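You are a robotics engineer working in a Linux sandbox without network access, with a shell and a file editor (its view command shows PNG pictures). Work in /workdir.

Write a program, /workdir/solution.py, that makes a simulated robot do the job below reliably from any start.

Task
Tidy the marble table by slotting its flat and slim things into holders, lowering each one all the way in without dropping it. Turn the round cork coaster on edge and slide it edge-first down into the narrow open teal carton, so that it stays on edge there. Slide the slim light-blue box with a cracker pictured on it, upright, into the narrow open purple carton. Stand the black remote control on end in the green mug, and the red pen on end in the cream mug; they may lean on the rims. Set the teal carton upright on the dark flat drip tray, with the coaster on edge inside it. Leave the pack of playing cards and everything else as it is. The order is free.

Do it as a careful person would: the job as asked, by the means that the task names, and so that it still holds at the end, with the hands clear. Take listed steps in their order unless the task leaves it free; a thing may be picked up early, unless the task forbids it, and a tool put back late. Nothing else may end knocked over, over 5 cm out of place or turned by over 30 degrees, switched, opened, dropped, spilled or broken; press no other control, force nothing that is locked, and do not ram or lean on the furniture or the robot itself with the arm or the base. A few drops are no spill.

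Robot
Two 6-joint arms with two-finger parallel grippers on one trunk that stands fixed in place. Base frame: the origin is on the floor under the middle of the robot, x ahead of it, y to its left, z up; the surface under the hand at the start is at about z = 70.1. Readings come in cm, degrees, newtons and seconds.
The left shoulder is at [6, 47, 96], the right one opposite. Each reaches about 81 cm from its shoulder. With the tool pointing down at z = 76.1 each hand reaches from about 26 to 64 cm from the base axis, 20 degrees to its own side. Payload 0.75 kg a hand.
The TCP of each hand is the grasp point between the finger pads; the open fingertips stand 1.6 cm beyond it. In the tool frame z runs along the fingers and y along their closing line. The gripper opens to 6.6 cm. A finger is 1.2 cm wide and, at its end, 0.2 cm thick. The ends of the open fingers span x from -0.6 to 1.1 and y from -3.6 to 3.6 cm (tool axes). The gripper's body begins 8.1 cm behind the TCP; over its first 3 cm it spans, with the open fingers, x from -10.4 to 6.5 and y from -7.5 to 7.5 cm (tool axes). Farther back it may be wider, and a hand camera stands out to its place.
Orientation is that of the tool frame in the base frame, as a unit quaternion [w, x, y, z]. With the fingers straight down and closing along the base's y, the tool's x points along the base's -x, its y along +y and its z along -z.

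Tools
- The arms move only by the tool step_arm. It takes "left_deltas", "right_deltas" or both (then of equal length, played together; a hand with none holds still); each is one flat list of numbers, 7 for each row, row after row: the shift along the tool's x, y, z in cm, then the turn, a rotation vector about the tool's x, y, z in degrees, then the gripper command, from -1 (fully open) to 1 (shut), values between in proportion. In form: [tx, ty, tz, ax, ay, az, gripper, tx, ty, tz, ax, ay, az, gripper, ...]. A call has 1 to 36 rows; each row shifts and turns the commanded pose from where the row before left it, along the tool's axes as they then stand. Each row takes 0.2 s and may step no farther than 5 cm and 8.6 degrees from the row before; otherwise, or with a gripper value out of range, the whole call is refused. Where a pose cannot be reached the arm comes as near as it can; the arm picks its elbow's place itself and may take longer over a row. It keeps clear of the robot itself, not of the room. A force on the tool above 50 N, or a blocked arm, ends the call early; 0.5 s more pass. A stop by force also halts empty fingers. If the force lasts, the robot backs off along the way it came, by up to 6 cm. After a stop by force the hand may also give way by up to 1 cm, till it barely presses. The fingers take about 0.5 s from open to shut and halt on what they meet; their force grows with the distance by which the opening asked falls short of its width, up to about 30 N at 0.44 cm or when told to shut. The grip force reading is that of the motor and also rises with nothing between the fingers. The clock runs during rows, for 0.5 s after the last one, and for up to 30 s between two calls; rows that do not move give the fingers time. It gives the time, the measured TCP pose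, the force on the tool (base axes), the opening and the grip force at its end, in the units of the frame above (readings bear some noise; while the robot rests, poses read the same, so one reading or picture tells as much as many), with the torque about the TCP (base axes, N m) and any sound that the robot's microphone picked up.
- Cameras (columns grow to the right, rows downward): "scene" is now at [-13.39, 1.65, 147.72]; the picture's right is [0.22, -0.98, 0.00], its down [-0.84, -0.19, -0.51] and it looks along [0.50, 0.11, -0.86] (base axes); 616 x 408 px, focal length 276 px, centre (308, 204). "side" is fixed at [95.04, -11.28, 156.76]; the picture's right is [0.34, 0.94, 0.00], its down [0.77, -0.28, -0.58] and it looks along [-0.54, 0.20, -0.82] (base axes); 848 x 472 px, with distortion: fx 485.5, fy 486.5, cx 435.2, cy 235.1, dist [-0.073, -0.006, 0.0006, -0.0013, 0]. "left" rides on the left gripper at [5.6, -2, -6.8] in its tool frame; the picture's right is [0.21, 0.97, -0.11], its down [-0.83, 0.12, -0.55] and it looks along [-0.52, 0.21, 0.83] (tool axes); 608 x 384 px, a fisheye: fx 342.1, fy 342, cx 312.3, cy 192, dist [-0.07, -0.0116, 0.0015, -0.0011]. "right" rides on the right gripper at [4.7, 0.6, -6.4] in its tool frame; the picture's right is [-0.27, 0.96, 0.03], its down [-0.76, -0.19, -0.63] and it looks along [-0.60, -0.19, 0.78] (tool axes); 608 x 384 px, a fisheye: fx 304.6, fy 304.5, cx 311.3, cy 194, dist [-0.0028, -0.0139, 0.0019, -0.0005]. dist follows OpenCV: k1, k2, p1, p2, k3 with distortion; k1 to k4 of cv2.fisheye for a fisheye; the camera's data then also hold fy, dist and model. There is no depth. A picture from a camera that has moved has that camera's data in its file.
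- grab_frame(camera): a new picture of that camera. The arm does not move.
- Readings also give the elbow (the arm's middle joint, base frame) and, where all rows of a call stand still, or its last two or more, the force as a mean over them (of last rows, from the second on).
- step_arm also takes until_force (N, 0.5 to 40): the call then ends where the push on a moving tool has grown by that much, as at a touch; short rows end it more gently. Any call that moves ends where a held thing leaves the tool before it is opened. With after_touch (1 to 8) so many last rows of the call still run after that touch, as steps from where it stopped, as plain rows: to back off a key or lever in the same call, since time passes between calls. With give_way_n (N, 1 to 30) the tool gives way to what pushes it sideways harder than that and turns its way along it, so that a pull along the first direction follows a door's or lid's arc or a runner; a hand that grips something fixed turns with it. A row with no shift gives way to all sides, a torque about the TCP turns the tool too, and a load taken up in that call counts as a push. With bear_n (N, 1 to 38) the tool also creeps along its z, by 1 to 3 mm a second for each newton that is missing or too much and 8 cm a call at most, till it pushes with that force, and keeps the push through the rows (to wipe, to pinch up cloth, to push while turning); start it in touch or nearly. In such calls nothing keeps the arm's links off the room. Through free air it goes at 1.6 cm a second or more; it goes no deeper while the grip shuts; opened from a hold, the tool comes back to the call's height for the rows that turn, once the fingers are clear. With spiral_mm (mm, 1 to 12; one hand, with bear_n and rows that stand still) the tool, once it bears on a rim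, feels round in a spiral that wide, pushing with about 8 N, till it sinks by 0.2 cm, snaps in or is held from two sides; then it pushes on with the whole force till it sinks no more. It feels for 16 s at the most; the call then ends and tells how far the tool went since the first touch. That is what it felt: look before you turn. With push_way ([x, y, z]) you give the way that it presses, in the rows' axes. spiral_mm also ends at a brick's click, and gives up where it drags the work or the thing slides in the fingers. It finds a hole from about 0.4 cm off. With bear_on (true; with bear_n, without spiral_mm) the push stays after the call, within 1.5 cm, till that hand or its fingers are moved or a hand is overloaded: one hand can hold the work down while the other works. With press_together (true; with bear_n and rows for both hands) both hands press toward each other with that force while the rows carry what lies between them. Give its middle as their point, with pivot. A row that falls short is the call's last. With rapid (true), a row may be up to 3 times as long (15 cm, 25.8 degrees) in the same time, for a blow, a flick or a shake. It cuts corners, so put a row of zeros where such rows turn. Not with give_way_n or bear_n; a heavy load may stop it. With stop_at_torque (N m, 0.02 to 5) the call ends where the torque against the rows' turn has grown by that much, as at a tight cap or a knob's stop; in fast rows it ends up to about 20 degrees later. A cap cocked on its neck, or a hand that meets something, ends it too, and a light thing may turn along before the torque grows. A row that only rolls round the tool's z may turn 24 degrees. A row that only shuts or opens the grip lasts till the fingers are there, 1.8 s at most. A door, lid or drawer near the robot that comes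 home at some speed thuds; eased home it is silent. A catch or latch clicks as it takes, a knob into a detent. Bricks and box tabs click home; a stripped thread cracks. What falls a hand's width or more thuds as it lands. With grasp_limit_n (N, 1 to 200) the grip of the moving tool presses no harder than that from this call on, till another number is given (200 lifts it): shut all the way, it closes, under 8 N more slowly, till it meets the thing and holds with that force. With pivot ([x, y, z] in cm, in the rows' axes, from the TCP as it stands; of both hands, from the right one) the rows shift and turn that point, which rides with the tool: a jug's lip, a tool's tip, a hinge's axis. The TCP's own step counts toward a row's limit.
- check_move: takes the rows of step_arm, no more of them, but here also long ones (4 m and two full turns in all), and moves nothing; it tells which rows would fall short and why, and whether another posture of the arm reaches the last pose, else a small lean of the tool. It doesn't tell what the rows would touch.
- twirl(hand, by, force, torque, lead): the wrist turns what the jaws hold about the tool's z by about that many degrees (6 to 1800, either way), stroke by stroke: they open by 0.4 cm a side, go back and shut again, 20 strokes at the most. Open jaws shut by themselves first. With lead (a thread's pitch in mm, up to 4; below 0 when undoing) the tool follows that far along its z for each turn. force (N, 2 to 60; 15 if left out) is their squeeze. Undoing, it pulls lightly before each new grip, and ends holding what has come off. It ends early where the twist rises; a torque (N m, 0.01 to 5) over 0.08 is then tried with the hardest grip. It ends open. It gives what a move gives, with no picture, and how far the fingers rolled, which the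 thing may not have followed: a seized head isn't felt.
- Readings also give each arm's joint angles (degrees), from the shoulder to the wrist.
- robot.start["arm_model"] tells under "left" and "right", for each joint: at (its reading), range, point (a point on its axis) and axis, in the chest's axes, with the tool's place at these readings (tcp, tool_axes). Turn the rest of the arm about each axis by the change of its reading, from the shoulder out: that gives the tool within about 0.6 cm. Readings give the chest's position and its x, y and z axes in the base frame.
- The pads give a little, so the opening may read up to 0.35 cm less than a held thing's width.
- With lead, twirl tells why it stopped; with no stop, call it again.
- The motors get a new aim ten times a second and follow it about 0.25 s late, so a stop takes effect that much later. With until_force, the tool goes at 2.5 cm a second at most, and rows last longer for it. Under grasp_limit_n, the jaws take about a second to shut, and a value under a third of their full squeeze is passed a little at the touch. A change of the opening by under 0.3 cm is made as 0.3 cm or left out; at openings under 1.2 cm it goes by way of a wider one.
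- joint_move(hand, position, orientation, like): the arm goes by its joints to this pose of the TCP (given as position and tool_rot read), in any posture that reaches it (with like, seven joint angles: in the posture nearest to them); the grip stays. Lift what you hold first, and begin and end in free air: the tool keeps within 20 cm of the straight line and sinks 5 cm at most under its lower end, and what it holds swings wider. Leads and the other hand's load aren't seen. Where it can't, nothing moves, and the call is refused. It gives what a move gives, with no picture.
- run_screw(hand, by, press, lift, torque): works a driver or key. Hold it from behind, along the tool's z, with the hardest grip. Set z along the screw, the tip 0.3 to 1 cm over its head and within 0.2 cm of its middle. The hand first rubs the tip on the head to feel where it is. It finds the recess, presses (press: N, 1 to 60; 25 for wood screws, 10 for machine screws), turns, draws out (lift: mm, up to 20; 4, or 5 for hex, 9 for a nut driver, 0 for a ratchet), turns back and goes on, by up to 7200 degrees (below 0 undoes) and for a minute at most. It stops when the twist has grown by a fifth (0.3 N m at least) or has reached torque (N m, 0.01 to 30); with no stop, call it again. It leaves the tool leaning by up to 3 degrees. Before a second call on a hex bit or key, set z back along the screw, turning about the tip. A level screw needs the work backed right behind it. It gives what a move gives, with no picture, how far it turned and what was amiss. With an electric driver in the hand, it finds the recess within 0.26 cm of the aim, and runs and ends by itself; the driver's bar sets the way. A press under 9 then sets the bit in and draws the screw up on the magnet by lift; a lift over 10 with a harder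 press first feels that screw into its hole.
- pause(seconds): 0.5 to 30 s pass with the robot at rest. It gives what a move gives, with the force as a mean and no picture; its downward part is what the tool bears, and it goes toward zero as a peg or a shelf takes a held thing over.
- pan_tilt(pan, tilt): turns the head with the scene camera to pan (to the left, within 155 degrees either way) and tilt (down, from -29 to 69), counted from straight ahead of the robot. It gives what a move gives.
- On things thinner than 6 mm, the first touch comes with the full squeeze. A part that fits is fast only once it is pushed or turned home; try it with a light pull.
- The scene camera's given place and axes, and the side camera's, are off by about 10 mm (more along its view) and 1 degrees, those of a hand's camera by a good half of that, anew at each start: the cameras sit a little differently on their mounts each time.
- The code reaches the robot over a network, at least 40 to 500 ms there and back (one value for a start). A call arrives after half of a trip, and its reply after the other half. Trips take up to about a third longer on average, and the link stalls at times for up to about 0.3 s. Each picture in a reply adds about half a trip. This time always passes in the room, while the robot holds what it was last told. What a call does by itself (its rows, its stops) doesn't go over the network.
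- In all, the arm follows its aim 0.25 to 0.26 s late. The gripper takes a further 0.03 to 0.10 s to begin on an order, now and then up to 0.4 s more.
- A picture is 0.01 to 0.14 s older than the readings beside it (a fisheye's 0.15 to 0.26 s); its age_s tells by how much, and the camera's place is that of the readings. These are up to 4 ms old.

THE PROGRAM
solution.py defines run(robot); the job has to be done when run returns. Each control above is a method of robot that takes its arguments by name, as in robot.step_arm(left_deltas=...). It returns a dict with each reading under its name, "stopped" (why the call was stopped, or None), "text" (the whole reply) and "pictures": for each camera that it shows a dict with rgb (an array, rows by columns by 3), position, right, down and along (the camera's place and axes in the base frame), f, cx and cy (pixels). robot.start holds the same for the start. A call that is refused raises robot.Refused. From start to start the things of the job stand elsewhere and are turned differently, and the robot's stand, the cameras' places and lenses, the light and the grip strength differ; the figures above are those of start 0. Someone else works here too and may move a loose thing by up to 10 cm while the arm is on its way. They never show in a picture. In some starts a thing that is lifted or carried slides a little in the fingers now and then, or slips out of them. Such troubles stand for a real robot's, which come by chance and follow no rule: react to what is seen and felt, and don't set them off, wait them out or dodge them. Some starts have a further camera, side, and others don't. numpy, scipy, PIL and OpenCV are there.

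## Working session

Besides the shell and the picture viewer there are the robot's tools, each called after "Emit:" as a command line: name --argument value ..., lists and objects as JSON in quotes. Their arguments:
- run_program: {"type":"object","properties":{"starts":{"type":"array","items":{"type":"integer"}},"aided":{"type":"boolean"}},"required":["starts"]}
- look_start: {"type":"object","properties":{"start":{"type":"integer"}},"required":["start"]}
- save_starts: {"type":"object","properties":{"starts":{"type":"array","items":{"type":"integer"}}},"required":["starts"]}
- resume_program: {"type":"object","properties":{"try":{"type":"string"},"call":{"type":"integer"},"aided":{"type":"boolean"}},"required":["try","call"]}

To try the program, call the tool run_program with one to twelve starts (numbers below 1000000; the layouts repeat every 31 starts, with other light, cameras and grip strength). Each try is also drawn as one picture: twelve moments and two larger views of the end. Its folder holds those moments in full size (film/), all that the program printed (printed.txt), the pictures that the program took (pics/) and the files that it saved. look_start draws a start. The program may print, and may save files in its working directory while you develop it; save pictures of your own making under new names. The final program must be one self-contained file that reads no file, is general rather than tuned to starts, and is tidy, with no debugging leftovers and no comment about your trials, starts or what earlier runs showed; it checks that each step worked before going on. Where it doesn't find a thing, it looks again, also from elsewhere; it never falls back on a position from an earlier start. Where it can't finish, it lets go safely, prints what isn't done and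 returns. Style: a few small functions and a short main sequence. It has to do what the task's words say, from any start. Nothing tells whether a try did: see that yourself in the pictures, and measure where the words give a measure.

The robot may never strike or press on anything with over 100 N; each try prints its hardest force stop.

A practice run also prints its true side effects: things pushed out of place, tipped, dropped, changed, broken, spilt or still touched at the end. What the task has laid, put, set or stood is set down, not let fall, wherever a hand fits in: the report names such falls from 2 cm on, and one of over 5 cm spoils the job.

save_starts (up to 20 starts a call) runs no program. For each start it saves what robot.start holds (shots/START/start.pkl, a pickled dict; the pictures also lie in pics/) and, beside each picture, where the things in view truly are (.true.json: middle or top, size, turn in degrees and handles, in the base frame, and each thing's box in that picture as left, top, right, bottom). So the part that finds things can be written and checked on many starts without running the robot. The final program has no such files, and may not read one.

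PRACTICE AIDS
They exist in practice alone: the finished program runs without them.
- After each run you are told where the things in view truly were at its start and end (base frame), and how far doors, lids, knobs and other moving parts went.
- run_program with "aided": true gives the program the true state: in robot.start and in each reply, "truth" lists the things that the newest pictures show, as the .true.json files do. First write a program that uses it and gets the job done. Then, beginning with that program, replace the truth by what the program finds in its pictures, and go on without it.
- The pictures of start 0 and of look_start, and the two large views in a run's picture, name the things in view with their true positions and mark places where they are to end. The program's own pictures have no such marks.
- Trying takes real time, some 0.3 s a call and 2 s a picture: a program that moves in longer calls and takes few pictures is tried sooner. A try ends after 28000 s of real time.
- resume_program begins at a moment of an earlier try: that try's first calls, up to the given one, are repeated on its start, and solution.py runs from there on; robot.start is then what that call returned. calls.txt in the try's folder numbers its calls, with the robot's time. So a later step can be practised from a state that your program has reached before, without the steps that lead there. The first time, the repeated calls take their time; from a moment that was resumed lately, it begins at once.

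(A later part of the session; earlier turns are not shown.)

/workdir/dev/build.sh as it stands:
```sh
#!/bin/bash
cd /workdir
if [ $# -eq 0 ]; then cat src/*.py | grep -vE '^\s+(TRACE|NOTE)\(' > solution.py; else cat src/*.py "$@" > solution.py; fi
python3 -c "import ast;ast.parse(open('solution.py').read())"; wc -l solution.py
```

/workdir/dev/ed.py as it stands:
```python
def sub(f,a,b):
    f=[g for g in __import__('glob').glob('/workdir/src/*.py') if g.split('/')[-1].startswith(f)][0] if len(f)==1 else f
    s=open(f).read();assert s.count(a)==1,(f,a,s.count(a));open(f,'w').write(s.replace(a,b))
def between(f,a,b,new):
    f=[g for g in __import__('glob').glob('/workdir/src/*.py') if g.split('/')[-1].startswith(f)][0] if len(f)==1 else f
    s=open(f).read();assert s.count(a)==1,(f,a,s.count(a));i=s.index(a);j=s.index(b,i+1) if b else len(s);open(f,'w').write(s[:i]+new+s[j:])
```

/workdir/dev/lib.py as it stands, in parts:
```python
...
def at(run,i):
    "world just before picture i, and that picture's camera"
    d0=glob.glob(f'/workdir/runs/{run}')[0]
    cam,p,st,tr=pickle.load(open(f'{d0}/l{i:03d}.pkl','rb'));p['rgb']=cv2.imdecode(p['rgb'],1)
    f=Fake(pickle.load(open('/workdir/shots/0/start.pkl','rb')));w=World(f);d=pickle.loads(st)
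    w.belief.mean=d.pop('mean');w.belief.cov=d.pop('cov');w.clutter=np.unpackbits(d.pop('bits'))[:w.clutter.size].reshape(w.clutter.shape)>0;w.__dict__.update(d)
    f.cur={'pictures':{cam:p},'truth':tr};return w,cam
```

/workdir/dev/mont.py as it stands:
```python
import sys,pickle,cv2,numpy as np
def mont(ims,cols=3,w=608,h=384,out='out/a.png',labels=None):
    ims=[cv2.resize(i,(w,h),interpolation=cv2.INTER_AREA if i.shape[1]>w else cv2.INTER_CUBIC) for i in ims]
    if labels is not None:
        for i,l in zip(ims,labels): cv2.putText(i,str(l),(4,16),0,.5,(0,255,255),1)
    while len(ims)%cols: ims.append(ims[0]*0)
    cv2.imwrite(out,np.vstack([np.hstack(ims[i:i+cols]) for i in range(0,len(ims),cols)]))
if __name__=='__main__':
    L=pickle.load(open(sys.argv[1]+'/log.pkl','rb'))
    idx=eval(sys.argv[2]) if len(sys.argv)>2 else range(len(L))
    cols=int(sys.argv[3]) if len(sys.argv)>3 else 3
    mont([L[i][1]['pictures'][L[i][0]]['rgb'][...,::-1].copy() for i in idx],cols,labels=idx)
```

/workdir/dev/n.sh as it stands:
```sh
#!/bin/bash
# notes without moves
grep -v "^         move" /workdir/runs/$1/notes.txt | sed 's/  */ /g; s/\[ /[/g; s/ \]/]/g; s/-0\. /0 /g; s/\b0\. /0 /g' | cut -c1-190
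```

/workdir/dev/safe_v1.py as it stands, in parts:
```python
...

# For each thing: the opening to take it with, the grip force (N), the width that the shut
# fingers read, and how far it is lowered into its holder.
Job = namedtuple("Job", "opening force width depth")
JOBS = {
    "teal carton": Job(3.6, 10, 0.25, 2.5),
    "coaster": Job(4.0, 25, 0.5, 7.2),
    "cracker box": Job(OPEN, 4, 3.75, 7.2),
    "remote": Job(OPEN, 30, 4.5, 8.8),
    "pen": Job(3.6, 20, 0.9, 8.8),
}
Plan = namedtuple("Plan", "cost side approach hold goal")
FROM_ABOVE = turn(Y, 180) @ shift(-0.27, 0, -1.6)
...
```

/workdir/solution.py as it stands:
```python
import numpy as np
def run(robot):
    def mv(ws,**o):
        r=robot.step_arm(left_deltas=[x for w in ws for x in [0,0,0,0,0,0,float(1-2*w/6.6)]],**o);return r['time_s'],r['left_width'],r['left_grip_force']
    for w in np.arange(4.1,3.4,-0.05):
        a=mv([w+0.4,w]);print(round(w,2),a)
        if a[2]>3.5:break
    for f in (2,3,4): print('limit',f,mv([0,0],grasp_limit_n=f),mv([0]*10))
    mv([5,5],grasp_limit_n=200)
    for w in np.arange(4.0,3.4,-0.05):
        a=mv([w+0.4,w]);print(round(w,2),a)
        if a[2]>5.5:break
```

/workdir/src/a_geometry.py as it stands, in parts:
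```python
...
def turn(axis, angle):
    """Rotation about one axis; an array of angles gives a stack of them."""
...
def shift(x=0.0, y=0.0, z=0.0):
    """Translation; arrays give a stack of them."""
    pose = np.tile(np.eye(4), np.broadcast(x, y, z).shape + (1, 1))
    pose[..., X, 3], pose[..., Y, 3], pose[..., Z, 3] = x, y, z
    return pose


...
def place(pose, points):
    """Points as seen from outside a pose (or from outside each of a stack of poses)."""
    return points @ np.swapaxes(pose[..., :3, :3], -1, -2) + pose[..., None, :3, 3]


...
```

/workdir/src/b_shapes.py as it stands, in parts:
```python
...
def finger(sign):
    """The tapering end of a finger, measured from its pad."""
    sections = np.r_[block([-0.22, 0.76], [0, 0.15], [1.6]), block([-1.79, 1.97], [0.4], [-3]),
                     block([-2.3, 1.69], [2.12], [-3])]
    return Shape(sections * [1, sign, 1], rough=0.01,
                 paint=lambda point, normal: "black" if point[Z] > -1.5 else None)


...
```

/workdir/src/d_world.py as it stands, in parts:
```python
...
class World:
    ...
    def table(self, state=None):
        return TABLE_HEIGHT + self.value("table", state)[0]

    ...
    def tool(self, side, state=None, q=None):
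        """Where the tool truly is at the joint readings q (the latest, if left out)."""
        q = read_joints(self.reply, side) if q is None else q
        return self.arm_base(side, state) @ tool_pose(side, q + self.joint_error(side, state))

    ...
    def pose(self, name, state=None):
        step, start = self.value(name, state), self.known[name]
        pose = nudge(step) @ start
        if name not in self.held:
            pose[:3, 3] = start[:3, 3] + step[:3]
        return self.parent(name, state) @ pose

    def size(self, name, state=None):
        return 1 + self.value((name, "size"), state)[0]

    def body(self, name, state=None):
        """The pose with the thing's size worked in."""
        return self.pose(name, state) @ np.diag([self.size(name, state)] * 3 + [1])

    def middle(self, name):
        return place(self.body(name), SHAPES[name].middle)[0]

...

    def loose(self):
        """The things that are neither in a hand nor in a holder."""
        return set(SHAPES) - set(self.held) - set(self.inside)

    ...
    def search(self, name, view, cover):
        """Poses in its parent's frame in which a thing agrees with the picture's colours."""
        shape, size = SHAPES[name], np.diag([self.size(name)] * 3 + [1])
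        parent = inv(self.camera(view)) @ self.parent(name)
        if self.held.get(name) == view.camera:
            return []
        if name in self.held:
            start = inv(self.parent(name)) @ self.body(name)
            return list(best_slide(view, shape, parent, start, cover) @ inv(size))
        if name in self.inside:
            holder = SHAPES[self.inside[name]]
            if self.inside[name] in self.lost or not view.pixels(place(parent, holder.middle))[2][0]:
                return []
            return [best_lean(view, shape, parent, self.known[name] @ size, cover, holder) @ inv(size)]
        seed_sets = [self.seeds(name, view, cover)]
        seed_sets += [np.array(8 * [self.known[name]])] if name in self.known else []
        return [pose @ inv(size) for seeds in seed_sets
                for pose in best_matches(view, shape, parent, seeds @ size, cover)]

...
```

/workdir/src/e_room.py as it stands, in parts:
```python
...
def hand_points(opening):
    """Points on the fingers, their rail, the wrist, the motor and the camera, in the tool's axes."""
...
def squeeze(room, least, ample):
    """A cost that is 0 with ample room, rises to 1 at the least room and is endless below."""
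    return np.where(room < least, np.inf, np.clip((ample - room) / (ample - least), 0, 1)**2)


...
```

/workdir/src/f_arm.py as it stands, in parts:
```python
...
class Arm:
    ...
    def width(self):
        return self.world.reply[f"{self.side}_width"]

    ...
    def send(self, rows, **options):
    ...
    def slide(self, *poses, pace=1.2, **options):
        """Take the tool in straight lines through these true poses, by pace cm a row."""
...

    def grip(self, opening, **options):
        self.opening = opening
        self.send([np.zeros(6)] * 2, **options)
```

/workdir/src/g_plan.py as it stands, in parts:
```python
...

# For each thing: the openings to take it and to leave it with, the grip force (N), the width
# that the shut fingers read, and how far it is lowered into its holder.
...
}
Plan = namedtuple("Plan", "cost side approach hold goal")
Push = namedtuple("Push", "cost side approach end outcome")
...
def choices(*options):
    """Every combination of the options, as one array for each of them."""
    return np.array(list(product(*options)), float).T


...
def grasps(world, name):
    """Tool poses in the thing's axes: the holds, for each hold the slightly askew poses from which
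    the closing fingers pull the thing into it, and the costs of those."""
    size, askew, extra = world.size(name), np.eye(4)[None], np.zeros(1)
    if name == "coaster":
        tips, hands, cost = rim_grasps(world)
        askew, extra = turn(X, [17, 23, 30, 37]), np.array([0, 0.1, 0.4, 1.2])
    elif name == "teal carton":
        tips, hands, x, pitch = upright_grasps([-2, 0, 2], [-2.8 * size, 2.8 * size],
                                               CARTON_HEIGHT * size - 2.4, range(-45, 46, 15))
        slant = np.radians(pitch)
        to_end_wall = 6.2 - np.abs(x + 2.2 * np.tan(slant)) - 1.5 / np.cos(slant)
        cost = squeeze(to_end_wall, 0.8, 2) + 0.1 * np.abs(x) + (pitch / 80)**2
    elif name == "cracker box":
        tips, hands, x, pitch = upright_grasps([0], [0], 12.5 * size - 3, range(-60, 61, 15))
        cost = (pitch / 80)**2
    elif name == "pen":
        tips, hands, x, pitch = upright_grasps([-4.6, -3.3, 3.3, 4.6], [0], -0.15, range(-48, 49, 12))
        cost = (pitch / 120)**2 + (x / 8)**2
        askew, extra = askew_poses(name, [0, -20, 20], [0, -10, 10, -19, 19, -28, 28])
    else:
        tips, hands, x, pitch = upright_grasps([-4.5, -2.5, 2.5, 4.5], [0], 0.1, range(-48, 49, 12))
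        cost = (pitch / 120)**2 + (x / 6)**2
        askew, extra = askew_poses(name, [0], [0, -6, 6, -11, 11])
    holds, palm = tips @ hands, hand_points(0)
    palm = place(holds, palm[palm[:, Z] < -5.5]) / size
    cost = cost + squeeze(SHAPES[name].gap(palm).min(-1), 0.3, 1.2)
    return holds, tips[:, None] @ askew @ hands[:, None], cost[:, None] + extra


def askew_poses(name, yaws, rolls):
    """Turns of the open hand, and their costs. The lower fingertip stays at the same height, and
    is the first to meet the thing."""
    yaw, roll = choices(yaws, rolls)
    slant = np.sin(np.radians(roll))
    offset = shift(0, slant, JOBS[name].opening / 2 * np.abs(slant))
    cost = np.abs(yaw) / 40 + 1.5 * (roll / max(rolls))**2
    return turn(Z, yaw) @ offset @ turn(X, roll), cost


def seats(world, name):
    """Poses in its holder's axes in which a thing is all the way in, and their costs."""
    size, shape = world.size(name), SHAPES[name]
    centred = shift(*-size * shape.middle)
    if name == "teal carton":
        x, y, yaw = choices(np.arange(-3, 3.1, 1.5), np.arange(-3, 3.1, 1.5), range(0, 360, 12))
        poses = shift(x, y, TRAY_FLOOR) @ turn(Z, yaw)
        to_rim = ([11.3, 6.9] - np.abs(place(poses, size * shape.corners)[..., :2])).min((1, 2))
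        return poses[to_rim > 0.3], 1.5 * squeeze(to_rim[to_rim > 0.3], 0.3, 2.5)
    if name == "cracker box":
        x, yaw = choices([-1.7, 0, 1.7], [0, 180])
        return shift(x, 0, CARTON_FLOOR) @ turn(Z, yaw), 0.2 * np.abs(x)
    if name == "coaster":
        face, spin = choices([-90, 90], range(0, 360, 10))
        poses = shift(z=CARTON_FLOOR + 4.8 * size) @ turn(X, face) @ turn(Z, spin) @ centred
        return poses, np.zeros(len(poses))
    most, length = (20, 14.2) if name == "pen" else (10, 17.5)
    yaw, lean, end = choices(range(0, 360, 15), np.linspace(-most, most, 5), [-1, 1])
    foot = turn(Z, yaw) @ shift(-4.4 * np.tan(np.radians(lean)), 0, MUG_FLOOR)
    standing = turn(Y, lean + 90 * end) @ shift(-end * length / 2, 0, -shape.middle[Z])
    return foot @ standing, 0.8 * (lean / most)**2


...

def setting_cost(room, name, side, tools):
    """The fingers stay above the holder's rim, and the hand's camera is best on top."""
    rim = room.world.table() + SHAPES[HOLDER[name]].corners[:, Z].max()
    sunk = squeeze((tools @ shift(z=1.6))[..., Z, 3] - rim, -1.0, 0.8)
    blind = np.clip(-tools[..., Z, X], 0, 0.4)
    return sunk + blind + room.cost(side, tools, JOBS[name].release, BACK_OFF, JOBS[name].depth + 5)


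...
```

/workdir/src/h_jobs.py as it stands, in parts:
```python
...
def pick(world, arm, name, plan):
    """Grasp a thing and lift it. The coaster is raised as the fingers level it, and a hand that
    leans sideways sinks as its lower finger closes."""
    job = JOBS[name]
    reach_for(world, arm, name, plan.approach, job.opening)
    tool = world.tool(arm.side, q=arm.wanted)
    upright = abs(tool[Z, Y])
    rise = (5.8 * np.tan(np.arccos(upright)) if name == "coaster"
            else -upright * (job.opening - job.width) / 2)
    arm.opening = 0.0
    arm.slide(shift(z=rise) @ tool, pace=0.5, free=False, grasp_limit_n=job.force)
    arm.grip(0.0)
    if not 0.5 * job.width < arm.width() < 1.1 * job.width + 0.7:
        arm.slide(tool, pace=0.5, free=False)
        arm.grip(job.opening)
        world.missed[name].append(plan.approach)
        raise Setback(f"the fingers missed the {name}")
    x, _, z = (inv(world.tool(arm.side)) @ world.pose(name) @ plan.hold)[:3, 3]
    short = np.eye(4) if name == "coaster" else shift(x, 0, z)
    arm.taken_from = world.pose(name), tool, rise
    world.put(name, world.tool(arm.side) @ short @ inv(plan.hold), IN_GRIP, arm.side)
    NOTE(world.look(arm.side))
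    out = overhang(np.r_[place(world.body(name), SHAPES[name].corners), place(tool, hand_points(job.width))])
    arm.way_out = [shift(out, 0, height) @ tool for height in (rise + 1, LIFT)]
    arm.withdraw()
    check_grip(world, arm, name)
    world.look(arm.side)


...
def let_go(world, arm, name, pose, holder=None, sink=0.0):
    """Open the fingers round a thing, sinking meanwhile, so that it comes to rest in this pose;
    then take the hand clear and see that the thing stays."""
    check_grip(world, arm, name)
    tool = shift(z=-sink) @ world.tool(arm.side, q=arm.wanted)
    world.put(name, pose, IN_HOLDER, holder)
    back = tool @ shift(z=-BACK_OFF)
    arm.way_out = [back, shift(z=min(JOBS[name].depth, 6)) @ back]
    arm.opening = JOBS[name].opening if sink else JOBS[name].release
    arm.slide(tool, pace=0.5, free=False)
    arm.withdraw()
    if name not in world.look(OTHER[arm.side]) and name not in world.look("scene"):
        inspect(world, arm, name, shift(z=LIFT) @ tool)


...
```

```bash
cd /workdir && export OMP_NUM_THREADS=1; python3 - <<'EOF'
exec(open('dev/ed.py').read())
between('g','# For each thing: the opening','Plan = namedtuple','''# For each thing: the opening to take it with, the grip force (N), the width that the shut
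# fingers read, and how far it is lowered into its holder.
Job = namedtuple("Job", "opening force width depth")
JOBS = {
    "teal carton": Job(3.6, 10, 0.25, 2.5),
    "coaster": Job(4.0, 25, 0.5, 7.2),
    "cracker box": Job(OPEN, 2.4, 3.75, 7.2),
    "remote": Job(OPEN, 30, 4.5, 8.8),
    "pen": Job(3.6, 20, 0.9, 8.8),
}
''')
sub('g','JOBS[name].release','JOBS[name].opening')
between('g','def setting_cost','    blind','''def above_rim(world, name, tools):
    """How far the fingertips are above the rim of a thing's holder."""
    rim = place(world.body(HOLDER[name]), SHAPES[HOLDER[name]].corners)[:, Z].max()
    return (tools @ shift(z=1.6))[..., Z, 3] - rim


def setting_cost(room, name, side, tools):
    """The fingers stay above the holder's rim, and the hand's camera is best on top."""
    sunk = squeeze(above_rim(room.world, name, tools), -1.0, 0.8)
''')
sub('h','''    arm.opening = JOBS[name].opening if sink else JOBS[name].release
    arm.slide(tool, pace=0.5, free=False)
''','''    leeway = 5.6 if name == "coaster" and above_rim(world, name, tool) > 1.6 else 2.4
    arm.opening = JOBS[name].opening if sink else min(arm.width() + leeway, OPEN)
    arm.slide(tool, pace=0.5, free=False)
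    arm.unwedge()
''')
sub('h','''    then take the hand clear and see that the thing stays."""''','''    then take the hand clear and see that the thing stays. Where the carton's walls allow it,
    the coaster gets room to lean without resting on a finger."""''')
between('f','    def grip(self',None,'''    def grip(self, opening):
        self.opening = opening
        self.send([np.zeros(6)] * 2)

    def feel_for(self, width, force):
        """Narrow the opening bit by bit round a soft thing, until the fingers press this hard.
        Such small changes go by way of a wider opening."""
        for opening in np.arange(width + 0.3, width - 0.45, -0.05):
            self.grip(opening + 0.4)
            self.grip(opening)
            if self.world.reply[f"{self.side}_grip_force"] > force:
                break

    def unwedge(self):
        """If the opening fingers have met something, ease them off it."""
        self.grip(self.opening)
        if self.width() < self.opening - 0.25:
            self.grip(max(self.width() - 0.8, 0.5 * self.width()))


''')
sub('h','''    arm.opening = 0.0
    arm.slide(shift(z=rise)''','''    if name == "cracker box":
        arm.feel_for(job.width * world.size(name), job.force)
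    arm.opening = 0.0
    arm.slide(shift(z=rise)''')
EOF
dev/build.sh dev/hooks.py; dev/n.sh 027_start54 | sed -n '/PLAN pen/,/LOST {.*pen/p' | head -40;  dev/n.sh 027_start86 | sed -n '/> slot_in remote/,/PLAN pen/p' | head -40
```

```text
1882 solution.py
PLAN pen right 2.4 Plan False
> pick pen
 pic 157 r 866 pen 
 pic 158 r 870 pen 
confirm pen True [0 0 0 0.1 -0.1 0.2] [1.9 -2.2 4.1 -0.3 0.3 1.3]
 pic 159 r 874 pen 
confirm pen True [0 0 0 0 0 0.1] [-0.1 0.1 -0.2 -0.2 -0.1 0.2]
 pic 160 r 881 pen 
confirm pen True [0 0 0 0 0 -0.1] [0 -0.1 0.3 0.1 -0.4 -0.3]
! SETBACK pick the fingers missed the pen
PLAN pen right 2.6 Plan False
> pick pen
 pic 161 r 893 purp LOST {'pen'}
> slot_in remote
 pic 78 r 493 gree remo* T:[-3.4 -0.1 5.] err [-0.4 0 0.6] tilt 99 z85.2
 pic 79 r 506 gree remo* T:[-3.5 -0.1 5.1] err [-0.4 0 0.6] tilt 91 z85.3
 pic 80 l 506 gree remo* T:[-3.5 -0.1 5.] err [-0.3 0 0.4] tilt 91 z85.3
confirm green mug True [0.1 0 -0.1 0.2 0.3 0.2] [-9.2 -0.3 9.9 1. -0.1 0.1]
 pic 81 r 513 gree remo* T:[-3.5 -0.2 5.] err [-0.3 -0.1 0.4] tilt 91 z82.0
 pic 82 l 513 gree remo* T:[-3.5 -0.2 4.9] err [-0.3 -0.1 0.4] tilt 91 z82.0
confirm green mug True [0 0 0 0.5 0.1 -0.4] [0 -0.1 -0.2 0.9 -0.3 -0.4]
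 pic 83 r 518 gree remo* T:[-3.5 -0.1 5.] err [-0.3 0 0.4] tilt 91 z79.1
 pic 84 l 518 gree remo* T:[-3.5 -0.1 5.] err [-0.3 0 0.4] tilt 91 z79.1
confirm green mug True [0 0 0 0.4 0.1 -0.1] [-4.9 0.1 5.3 0.1 0.3 0.1]
 pic 85 r 523 gree T:[-3.5 -0.1 5.] err [-0.3 0 0.4] tilt 91 z73.1
 pic 86 l 523 gree remo* NEW remote [1.8 5.6 1.3] T:[-3.5 -0.1 5.] err [3.1 0.2 5.4] tilt 91 z73.1
confirm green mug True [-0.1 0 -1.3 -0.4 65.1 -1.7] [-1. 0.1 -0.5 -0.4 65. -1.7]
! SETBACK slot_in the green mug or the load has shifted
> slot_in remote
 pic 87 r 548 coas gree crac purp teal tray T:[-3.4 0.1 5.3] err [3.3 0.4 5.7] tilt 142 z90.8
 pic 88 r 564 crac T:[-3.4 0.1 5.2] err [3.2 0.4 5.5] tilt 151 z94.1
 pic 89 l 564 gree remo* NEW remote [-0.9 5.1 4.3] T:[-3.4 0.1 5.2] err [0.1 -0.1 -0.4] tilt 151 z94.1
confirm green mug True [0 0 0.2 3.3 -63. 2.5] [-13.3 -0.4 -2.7 3.6 -62.8 1.5]
! SETBACK slot_in the green mug or the load has shifted
> slot_in remote
 pic 90 r 590 gree remo* T:[-3.6 -0.1 5.1] err [0 -0.3 -0.4] tilt 101 z85.3
 pic 91 r 605 gree remo* T:[-3.6 -0.1 5.1] err [0.1 -0.3 -0.3] tilt 92 z86.1
 pic 92 l 605 gree T:[-3.6 -0.1 5.1] err [0.1 -0.3 -0.3] tilt 92 z86.1
confirm green mug True [0 0 0.1 -0.6 0.5 0.3] [-9.4 -0.1 9.6 0.1 0.1 1.4]
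 pic 93 r 610 gree remo* T:[-3.6 -0.1 5.1] err [0.2 -0.2 -0.2] tilt 92 z82.8
 pic 94 l 610 gree remo* T:[-3.7 -0.1 5.1] err [-0.1 -0.2 0.1] tilt 92 z82.8
confirm green mug True [-0.1 0 0.3 -0.4 -0.1 -0.5] [-0.2 0.1 0.3 -0.4 -0.2 -0.9]
 pic 95 r 614 gree remo* T:[-3.6 -0.1 5.2] err [0.1 -0.2 0.1] tilt 92 z79.3
 pic 96 l 614 gree remo* T:[-3.6 -0.1 5.2] err [-0.1 -0.2 0.2] tilt 92 z79.3
confirm green mug True [0 0 0 0 0.1 0.1] [-5. -0.1 5. -0.1 0.1 0.3]
 pic 97 r 619 remo* T:[-3.6 -0.1 5.2] err [0 -0.1 0.1] tilt 92 z73.3
 pic 98 l 619 gree T:[-3.6 -0.1 5.2] err [0 -0.1 0.1] tilt 92 z73.3
confirm green mug True [0 0 0 -0.1 0 0.] [-0.9 -0.2 0.7 0.1 0.1 0.4]
> let_go remote green mug
 pic 99 l 628 gree 
 pic 100 s 628 coas gree teal crea tray 
 pic 101 r 633 gree remo 
PLAN pen right 0.7 Plan False
```

```bash
cd /workdir && export OMP_NUM_THREADS=1; sed -n '/pic 158 /,/pic 161 /p' runs/027_start54/notes.txt | cut -c1-120; cat > dev/g10.py <<'EOF'
# pen grasps: roll, misses, outcome
exec(open('/workdir/dev/lib.py').read())
import os,re
N=sys.argv[2] if len(sys.argv)>2 else 'pen'
for d in sorted(sum((glob.glob('/workdir/runs/'+p) for p in sys.argv[1].split(',')),[])):
    if not os.path.exists(d+'/notes.txt'): continue
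    run=os.path.basename(d);txt=open(d+'/notes.txt').read()
    for part in txt.split('> pick '+N)[1:]:
        part=re.split(r'\n[>!]',part)[0]
        k=part.rfind('confirm '+N)
        if k<0: continue
        a,b=part[:k],part[k:];i=int(re.findall(r'  pic (\d+) [lr]',a)[-1]);m0=re.findall(r'miss \[(.*?)\] w (\S+)',a)[-1];m1=re.findall(r'miss \[(.*?)\] w (\S+)',b)
        if not m1 or not os.path.exists(f'{d}/l{i:03d}.pkl'): continue
        try: w,c=at(run,i)
        except Exception: continue
        T=w.tool(c);op=JOBS[N].opening;P=place(T,hand_points(op)[:4]);rel=place(inv(T),w.middle(N))[0];yaw=np.degrees(np.arcsin((inv(w.pose(N))@T)[0,1]))
        print(run[:3],run[9:],c[0],'roll %3.0f yaw %3.0f pitch %3.0f tip %.2f'%(np.degrees(np.arcsin(T[2,1])),yaw,np.degrees(np.arcsin(T[2,0])),P[:,2].min()-w.table()),'miss',m0[0].split()[2],m1[0][0].split()[2],'w',m1[0][1],m1[-1][1],'reach %.0f'%norm(T[:2,3]-SHOULDER[c][:2]))
EOF
python3 dev/g10.py '01[5-9]*,02*' | head -60
```

```text
  pic 158 r 870 pen  
confirm pen True [-0.   0.   0.   0.1 -0.1  0.2] [ 1.9 -2.2  4.1 -0.3  0.3  1.3]
         move r 4 to [ 62.  56.  63.  37.  58. -43.] miss [-0.11 -0.16 -0.25] w 3.6
         move r 1 to [ 62.  56.  63.  37.  58. -43.] miss [-0.18 -0.1  -0.22] w 3.6
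         move r 1 to [ 62.  56.  63.  37.  58. -44.] miss [0.06 0.1  0.27] w 3.6
         move r 1 to [ 62.  56.  63.  37.  58. -43.] miss [ 0.02 -0.09 -0.25] w 3.6
  pic 159 r 874 pen  
confirm pen True [-0.   0.   0.   0.  -0.   0.1] [-0.1  0.1 -0.2 -0.2 -0.1  0.2]
         move r 1 to [ 62.  56.  63.  37.  58. -43.] miss [-0.01 -0.07 -0.24] w 3.6
         move r 1 to [ 62.  56.  63.  37.  58. -44.] miss [ 0.01 -0.06 -0.22] w 3.6
         move r 1 to [ 62.  56.  63.  37.  58. -44.] miss [-0.14 -0.08 -0.22] w 3.6
         move r 1 to [ 62.  56.  63.  37.  58. -43.] miss [-0.16 -0.05 -0.12] w 3.6
         move r 8 to [ 62.  61.  62.  39.  55. -47.] miss [-0.01 -0.15  0.23] w 3.54
  pic 160 r 881 pen  
confirm pen True [ 0.   0.  -0.  -0.   0.  -0.1] [-0.  -0.1  0.3  0.1 -0.4 -0.3]
         move r 2 to [ 62.  62.  61.  39.  55. -47.] miss [ 0.11 -0.14 -0.01] w 0.0
         move r 2 to [ 62.  61.  62.  39.  55. -47.] miss [ 0.07 -0.16  0.  ] w 0.0
! SETBACK pick the fingers missed the pen
         move r 17 to [ 62.  48.  62.  34.  66. -37.] miss [-0.05  0.04 -0.09] w 3.6
PLAN pen right 2.6 Plan False
> pick pen
         move r 4 to [ 63.  48.  59.  27.  67. -13.] miss [ 0.02 -0.08 -0.14] w 3.6
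  pic 161 r 893 purp LOST {'pen'}
016 6 l roll  10 yaw   1 pitch -12 tip 0.14 miss 0.39 0.42 w 1.12 0.84 reach 32
016 7 r roll  10 yaw  -0 pitch -24 tip 0.06 miss 0.23 0.24 w 1.15 1.05 reach 62
016 8 l roll  -0 yaw   0 pitch -12 tip 0.08 miss 0.29 0.24 w 0.91 0.91 reach 47
016 9 r roll   0 yaw   0 pitch -36 tip 0.06 miss 0.28 0.26 w 0.84 0.84 reach 63
017 14 r roll  10 yaw   0 pitch -35 tip 0.13 miss 0.4 0.39 w 1.05 0.99 reach 53
017 15 l roll  -0 yaw  -0 pitch -36 tip 0.06 miss 0.29 0.26 w 0.86 0.83 reach 36
017 16 r roll   1 yaw  -0 pitch -12 tip 0.19 miss 0.4 0.33 w 0.84 0.84 reach 58
017 17 r roll  -0 yaw  -0 pitch -36 tip 0.18 miss 0.35 0.28 w 1.12 1.1 reach 55
017 18 l roll -10 yaw  -0 pitch -23 tip 0.07 miss 0.39 0.41 w 1.44 0.83 reach 41
017 19 r roll  19 yaw   0 pitch -23 tip 0.04 miss 0.29 0.21 w 0.86 0.86 reach 66
017 20 r roll   0 yaw  -0 pitch -12 tip 0.22 miss 0.4 0.4 w 0.86 0.86 reach 55
017 21 r roll  -0 yaw   0 pitch -36 tip 0.02 miss 0.32 0.32 w 0.81 0.81 reach 51
017 23 r roll  28 yaw   0 pitch -10 tip -0.07 miss 0.16 0.17 w 0.92 0.9 reach 56
017 24 r roll   0 yaw  -0 pitch -36 tip 0.02 miss 0.23 0.27 w 1.1 1.1 reach 58
017 25 r roll   0 yaw  -0 pitch -36 tip 0.21 miss 0.36 0.38 w 1.0 0.99 reach 63
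017 26 r roll   0 yaw   0 pitch  12 tip -0.07 miss 0.1 0.07 w 0.85 0.85 reach 34
019 101 l roll   0 yaw  -0 pitch -12 tip -0.02 miss 0.22 0.23 w 1.15 1.13 reach 47
019 101 l roll  -0 yaw  -0 pitch -11 tip 0.22 miss 0.12 0.13 w 1.13 1.11 reach 47
019 102 r roll   1 yaw  -1 pitch -36 tip 0.18 miss 0.41 0.42 w 0.85 0.85 reach 63
019 102 r roll  -0 yaw   1 pitch -35 tip 0.11 miss 0.28 0.36 w 0.81 0.81 reach 62
019 103 r roll -10 yaw -19 pitch -35 tip 0.09 miss 0.31 0.42 w 1.18 1.14 reach 58
019 103 r roll  -0 yaw  -0 pitch -35 tip 0.06 miss 0.1 0.19 w 1.14 1.14 reach 59
020 104 l roll -10 yaw   0 pitch -24 tip 0.08 miss 0.34 0.34 w 1.19 2.12 reach 39
020 104 l roll  -0 yaw   0 pitch -24 tip -0.01 miss 0.35 0.36 w 0.9 0.87 reach 39
020 105 r roll  10 yaw -20 pitch -23 tip 0.14 miss 0.36 0.37 w 1.09 1.89 reach 45
020 105 r roll  19 yaw  -0 pitch -22 tip 0.07 miss 0.53 0.59 w 0.9 0.9 reach 45
020 106 r roll  19 yaw  19 pitch -34 tip 0.12 miss 0.41 0.42 w 0.88 1.83 reach 27
020 106 r roll  10 yaw  -0 pitch -23 tip 0.06 miss 0.31 0.29 w 1.19 0.81 reach 28
020 107 r roll   0 yaw   0 pitch -24 tip 0.11 miss 0.31 0.29 w 1.1 2.12 reach 53
020 107 r roll   0 yaw   0 pitch -24 tip 0.08 miss 0.39 0.32 w 1.1 1.08 reach 53
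022 104 l roll  -9 yaw  -1 pitch -23 tip 0.04 miss 0.28 0.33 w 0.99 0.96 reach 40
022 104 l roll -10 yaw  -0 pitch -23 tip -0.03 miss 0.23 0.25 w 0.9 0.9 reach 39
023 39 l roll  -0 yaw  -0 pitch -24 tip 0.20 miss 0.36 0.36 w 1.05 1.05 reach 47
023 42 l roll   0 yaw   1 pitch -24 tip 0.11 miss 0.28 0.25 w 0.9 0.9 reach 39
023 54 r roll  28 yaw   0 pitch -11 tip 0.06 miss 0.32 0.89 w 0.26 0.26 reach 58
023 54 r roll  28 yaw   0 pitch -10 tip 0.01 miss 0.26 0.79 w 0.26 0.26 reach 58
023 54 l roll  -0 yaw   0 pitch -24 tip -0.03 miss 0.2 0.23 w 0.82 0.82 reach 37
023 55 r roll   0 yaw  -0 pitch -48 tip 0.14 miss 0.36 0.38 w 1.12 1.12 reach 58
023 70 l roll  -0 yaw  -0 pitch -24 tip 0.09 miss 0.28 0.26 w 1.12 1.1 reach 47
023 73 l roll  -0 yaw  -0 pitch -24 tip 0.20 miss 0.39 0.44 w 1.03 0.98 reach 39
023 85 l roll   0 yaw -20 pitch -24 tip -0.02 miss 0.18 0.18 w 0.85 0.85 reach 38
023 86 r roll   0 yaw  -0 pitch -36 tip 0.08 miss 0.27 0.32 w 1.09 1.09 reach 57
027 108 l roll   0 yaw  -1 pitch -36 tip 0.08 miss 0.3 0.26 w 0.87 0.84 reach 37
027 109 r roll   0 yaw  -0 pitch -12 tip 0.18 miss 0.36 0.36 w 0.86 0.86 reach 58
027 110 r roll  -0 yaw  -0 pitch -36 tip 0.17 miss 0.36 0.27 w 1.13 1.13 reach 55
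027 111 l roll -10 yaw   0 pitch -23 tip 0.04 miss 0.41 0.37 w 0.91 0.81 reach 43
027 112 r roll  10 yaw   0 pitch -36 tip 0.01 miss 0.23 0.18 w 0.84 0.84 reach 66
027 42 l roll  -0 yaw   0 pitch -24 tip 0.10 miss 0.29 0.29 w 0.9 0.9 reach 39
027 54 r roll  28 yaw -17 pitch -20 tip 0.05 miss 0.23 -0.01 w 0.0 0.0 reach 58
027 86 r roll  -0 yaw   0 pitch -36 tip -0.01 miss 0.2 0.23 w 1.09 1.09 reach 58
```

```bash
cd /workdir && export OMP_NUM_THREADS=1; python3 - <<'EOF'
exec(open('dev/ed.py').read())
between('g','def askew_poses','def seats','''def askew_poses(name, yaws, rolls):
    """Turns of the open hand that leave its lower fingertip at the same height, and their costs."""
    yaw, roll = choices(yaws, rolls)
    raised = shift(z=JOBS[name].opening / 2 * np.abs(np.sin(np.radians(roll))))
    cost = np.abs(yaw) / 40 + 1.4 * (roll / max(rolls))**2
    return raised @ turn(Z, yaw) @ turn(X, roll), cost


''')
sub('g','[0, -10, 10, -19, 19, -28, 28]','[0, -9, 9, -17, 17]')
sub('d','''        if self.held.get(name) == view.camera:
            return []
''','''        if name in self.held and (self.held[name] == view.camera or self.is_sunk(name)):
            return []
''')
sub('d','''    def loose(self):''','''    def is_sunk(self, name):
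        """Whether a thing reaches well into its holder."""
        corners = place(inv(self.body(HOLDER[name])) @ self.body(name), SHAPES[name].corners)
        return (SHAPES[HOLDER[name]].gap(corners + [0, 0, 2.5]) < 0).any()

    def loose(self):''')
EOF
python3 dev/g10.py '01[5-9]*,02*' remote | awk '$5>2||$5<-2||$17<4.3' | head -30; cat dev/p1.py
```

```text
016 6 r roll   7 yaw   0 pitch -36 tip 0.15 miss 0.16 0.17 w 4.51 4.51 reach 54
016 8 r roll  11 yaw -11 pitch -24 tip 0.25 miss 0.21 0.3 w 4.7 4.63 reach 35
017 14 r roll  12 yaw  -0 pitch -35 tip 0.13 miss 0.13 0.33 w 4.5 4.5 reach 43
017 16 r roll   6 yaw   1 pitch -36 tip 0.24 miss 0.18 0.29 w 4.49 4.49 reach 41
017 18 r roll  11 yaw   0 pitch -12 tip 0.16 miss 0.15 0.35 w 4.46 4.46 reach 38
017 23 r roll -11 yaw  -0 pitch -12 tip -0.05 miss 0.03 0.24 w 4.48 4.48 reach 36
017 26 r roll   6 yaw  -0 pitch -36 tip 0.10 miss 0.05 0.16 w 4.48 4.48 reach 23
019 102 r roll  -6 yaw  -0 pitch -36 tip 0.15 miss 0.11 0.17 w 4.51 4.51 reach 41
020 105 r roll  11 yaw   0 pitch -12 tip 0.04 miss 0.06 0.25 w 4.49 5.48 reach 29
020 105 r roll   6 yaw  -0 pitch -36 tip 0.06 miss 0.16 0.21 w 4.51 4.51 reach 29
020 106 r roll -11 yaw   0 pitch -12 tip 0.29 miss 0.24 0.36 w 4.49 5.5 reach 29
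020 106 r roll  11 yaw  -0 pitch  -0 tip 0.19 miss 0.16 0.2 w 4.51 4.49 reach 22
020 107 r roll  11 yaw  -0 pitch -36 tip 0.08 miss 0.06 0.21 w 4.46 5.47 reach 45
020 107 r roll  10 yaw  -1 pitch -35 tip 0.15 miss 0.19 0.42 w 4.46 4.46 reach 45
022 104 r roll   6 yaw  -0 pitch -11 tip -0.07 miss -0.06 0.04 w 4.52 4.52 reach 38
022 104 r roll   7 yaw   0 pitch -12 tip -0.05 miss 0.14 0.17 w 4.52 4.52 reach 38
023 39 r roll   6 yaw  -0 pitch -36 tip 0.14 miss 0.13 0.21 w 4.51 4.51 reach 37
023 42 r roll  11 yaw   0 pitch  12 tip 0.14 miss 0.17 0.24 w 4.5 4.5 reach 50
023 54 r roll  11 yaw   0 pitch -23 tip 0.05 miss 0.21 0.35 w 4.5 4.5 reach 41
023 55 r roll  11 yaw   0 pitch -23 tip 0.05 miss 0.02 0.12 w 4.49 4.49 reach 43
023 70 r roll   6 yaw  -0 pitch -12 tip 0.13 miss 0.14 0.23 w 4.51 4.51 reach 37
023 73 r roll  -6 yaw  -0 pitch -12 tip 0.06 miss 0.17 0.23 w 4.51 4.51 reach 52
023 85 r roll  11 yaw   0 pitch -12 tip 0.00 miss 0. 0.15 w 4.51 4.51 reach 39
023 86 r roll  -6 yaw  -0 pitch   0 tip 0.31 miss 0.31 0.13 w 4.51 4.51 reach 57
027 108 r roll   7 yaw   0 pitch -36 tip 0.07 miss 0.06 0.16 w 4.52 4.52 reach 47
027 111 r roll  11 yaw   0 pitch  -1 tip 0.16 miss 0.15 0.27 w 4.5 4.5 reach 38
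027 112 r roll  -6 yaw  -0 pitch -12 tip -0.01 miss -0.03 0.07 w 4.51 4.51 reach 50
027 42 r roll -11 yaw  -0 pitch -12 tip -0.04 miss 0.06 0.17 w 4.5 4.5 reach 50
027 54 r roll  11 yaw   1 pitch -12 tip 0.08 miss 0.2 0.26 w 4.52 4.52 reach 39
exec(open('/workdir/dev/lib.py').read())
for s in eval(sys.argv[1]):
    try: w=true_world(s)
    except Exception as e: print(s,'?',e);continue
    o=[];t=time.time()
    for n in JOBS:
        if n not in w.known: o.append(n[:4]+' ?');continue
        for k in range(3):
            p=make_plan(w,n);T=w.pose(n)@p.approach
            o.append(f'{n[:4]} {p.side[0].upper()} {p.cost:.1f}'+(f' PUSH {p.approach[:3,3]} z{T[:3,2]} x{T[:3,0]}' if p.hold is None else ' RELAY' if p.goal is not None else ''))
            if not np.isfinite(p.cost) or p.hold is None: break
            if p.goal is None:
                r=Room(w,n);g,c=goals_for(w,r,n);w.put(n,g[np.argmin(c+setting_cost(r,n,p.side,g@p.hold))],UNPLACED);break
            w.put(n,p.goal,UNPLACED)
    print(s,' | '.join(o),f'{time.time()-t:.0f}s',flush=True)
```

```bash
cd /workdir && sed -i "s/if p.hold is None else/if isinstance(p,Push) else/; s/or p.hold is None: break/or isinstance(p,Push): break/" dev/p1.py && dev/build.sh dev/hooks.py
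```

```text
1885 solution.py
```

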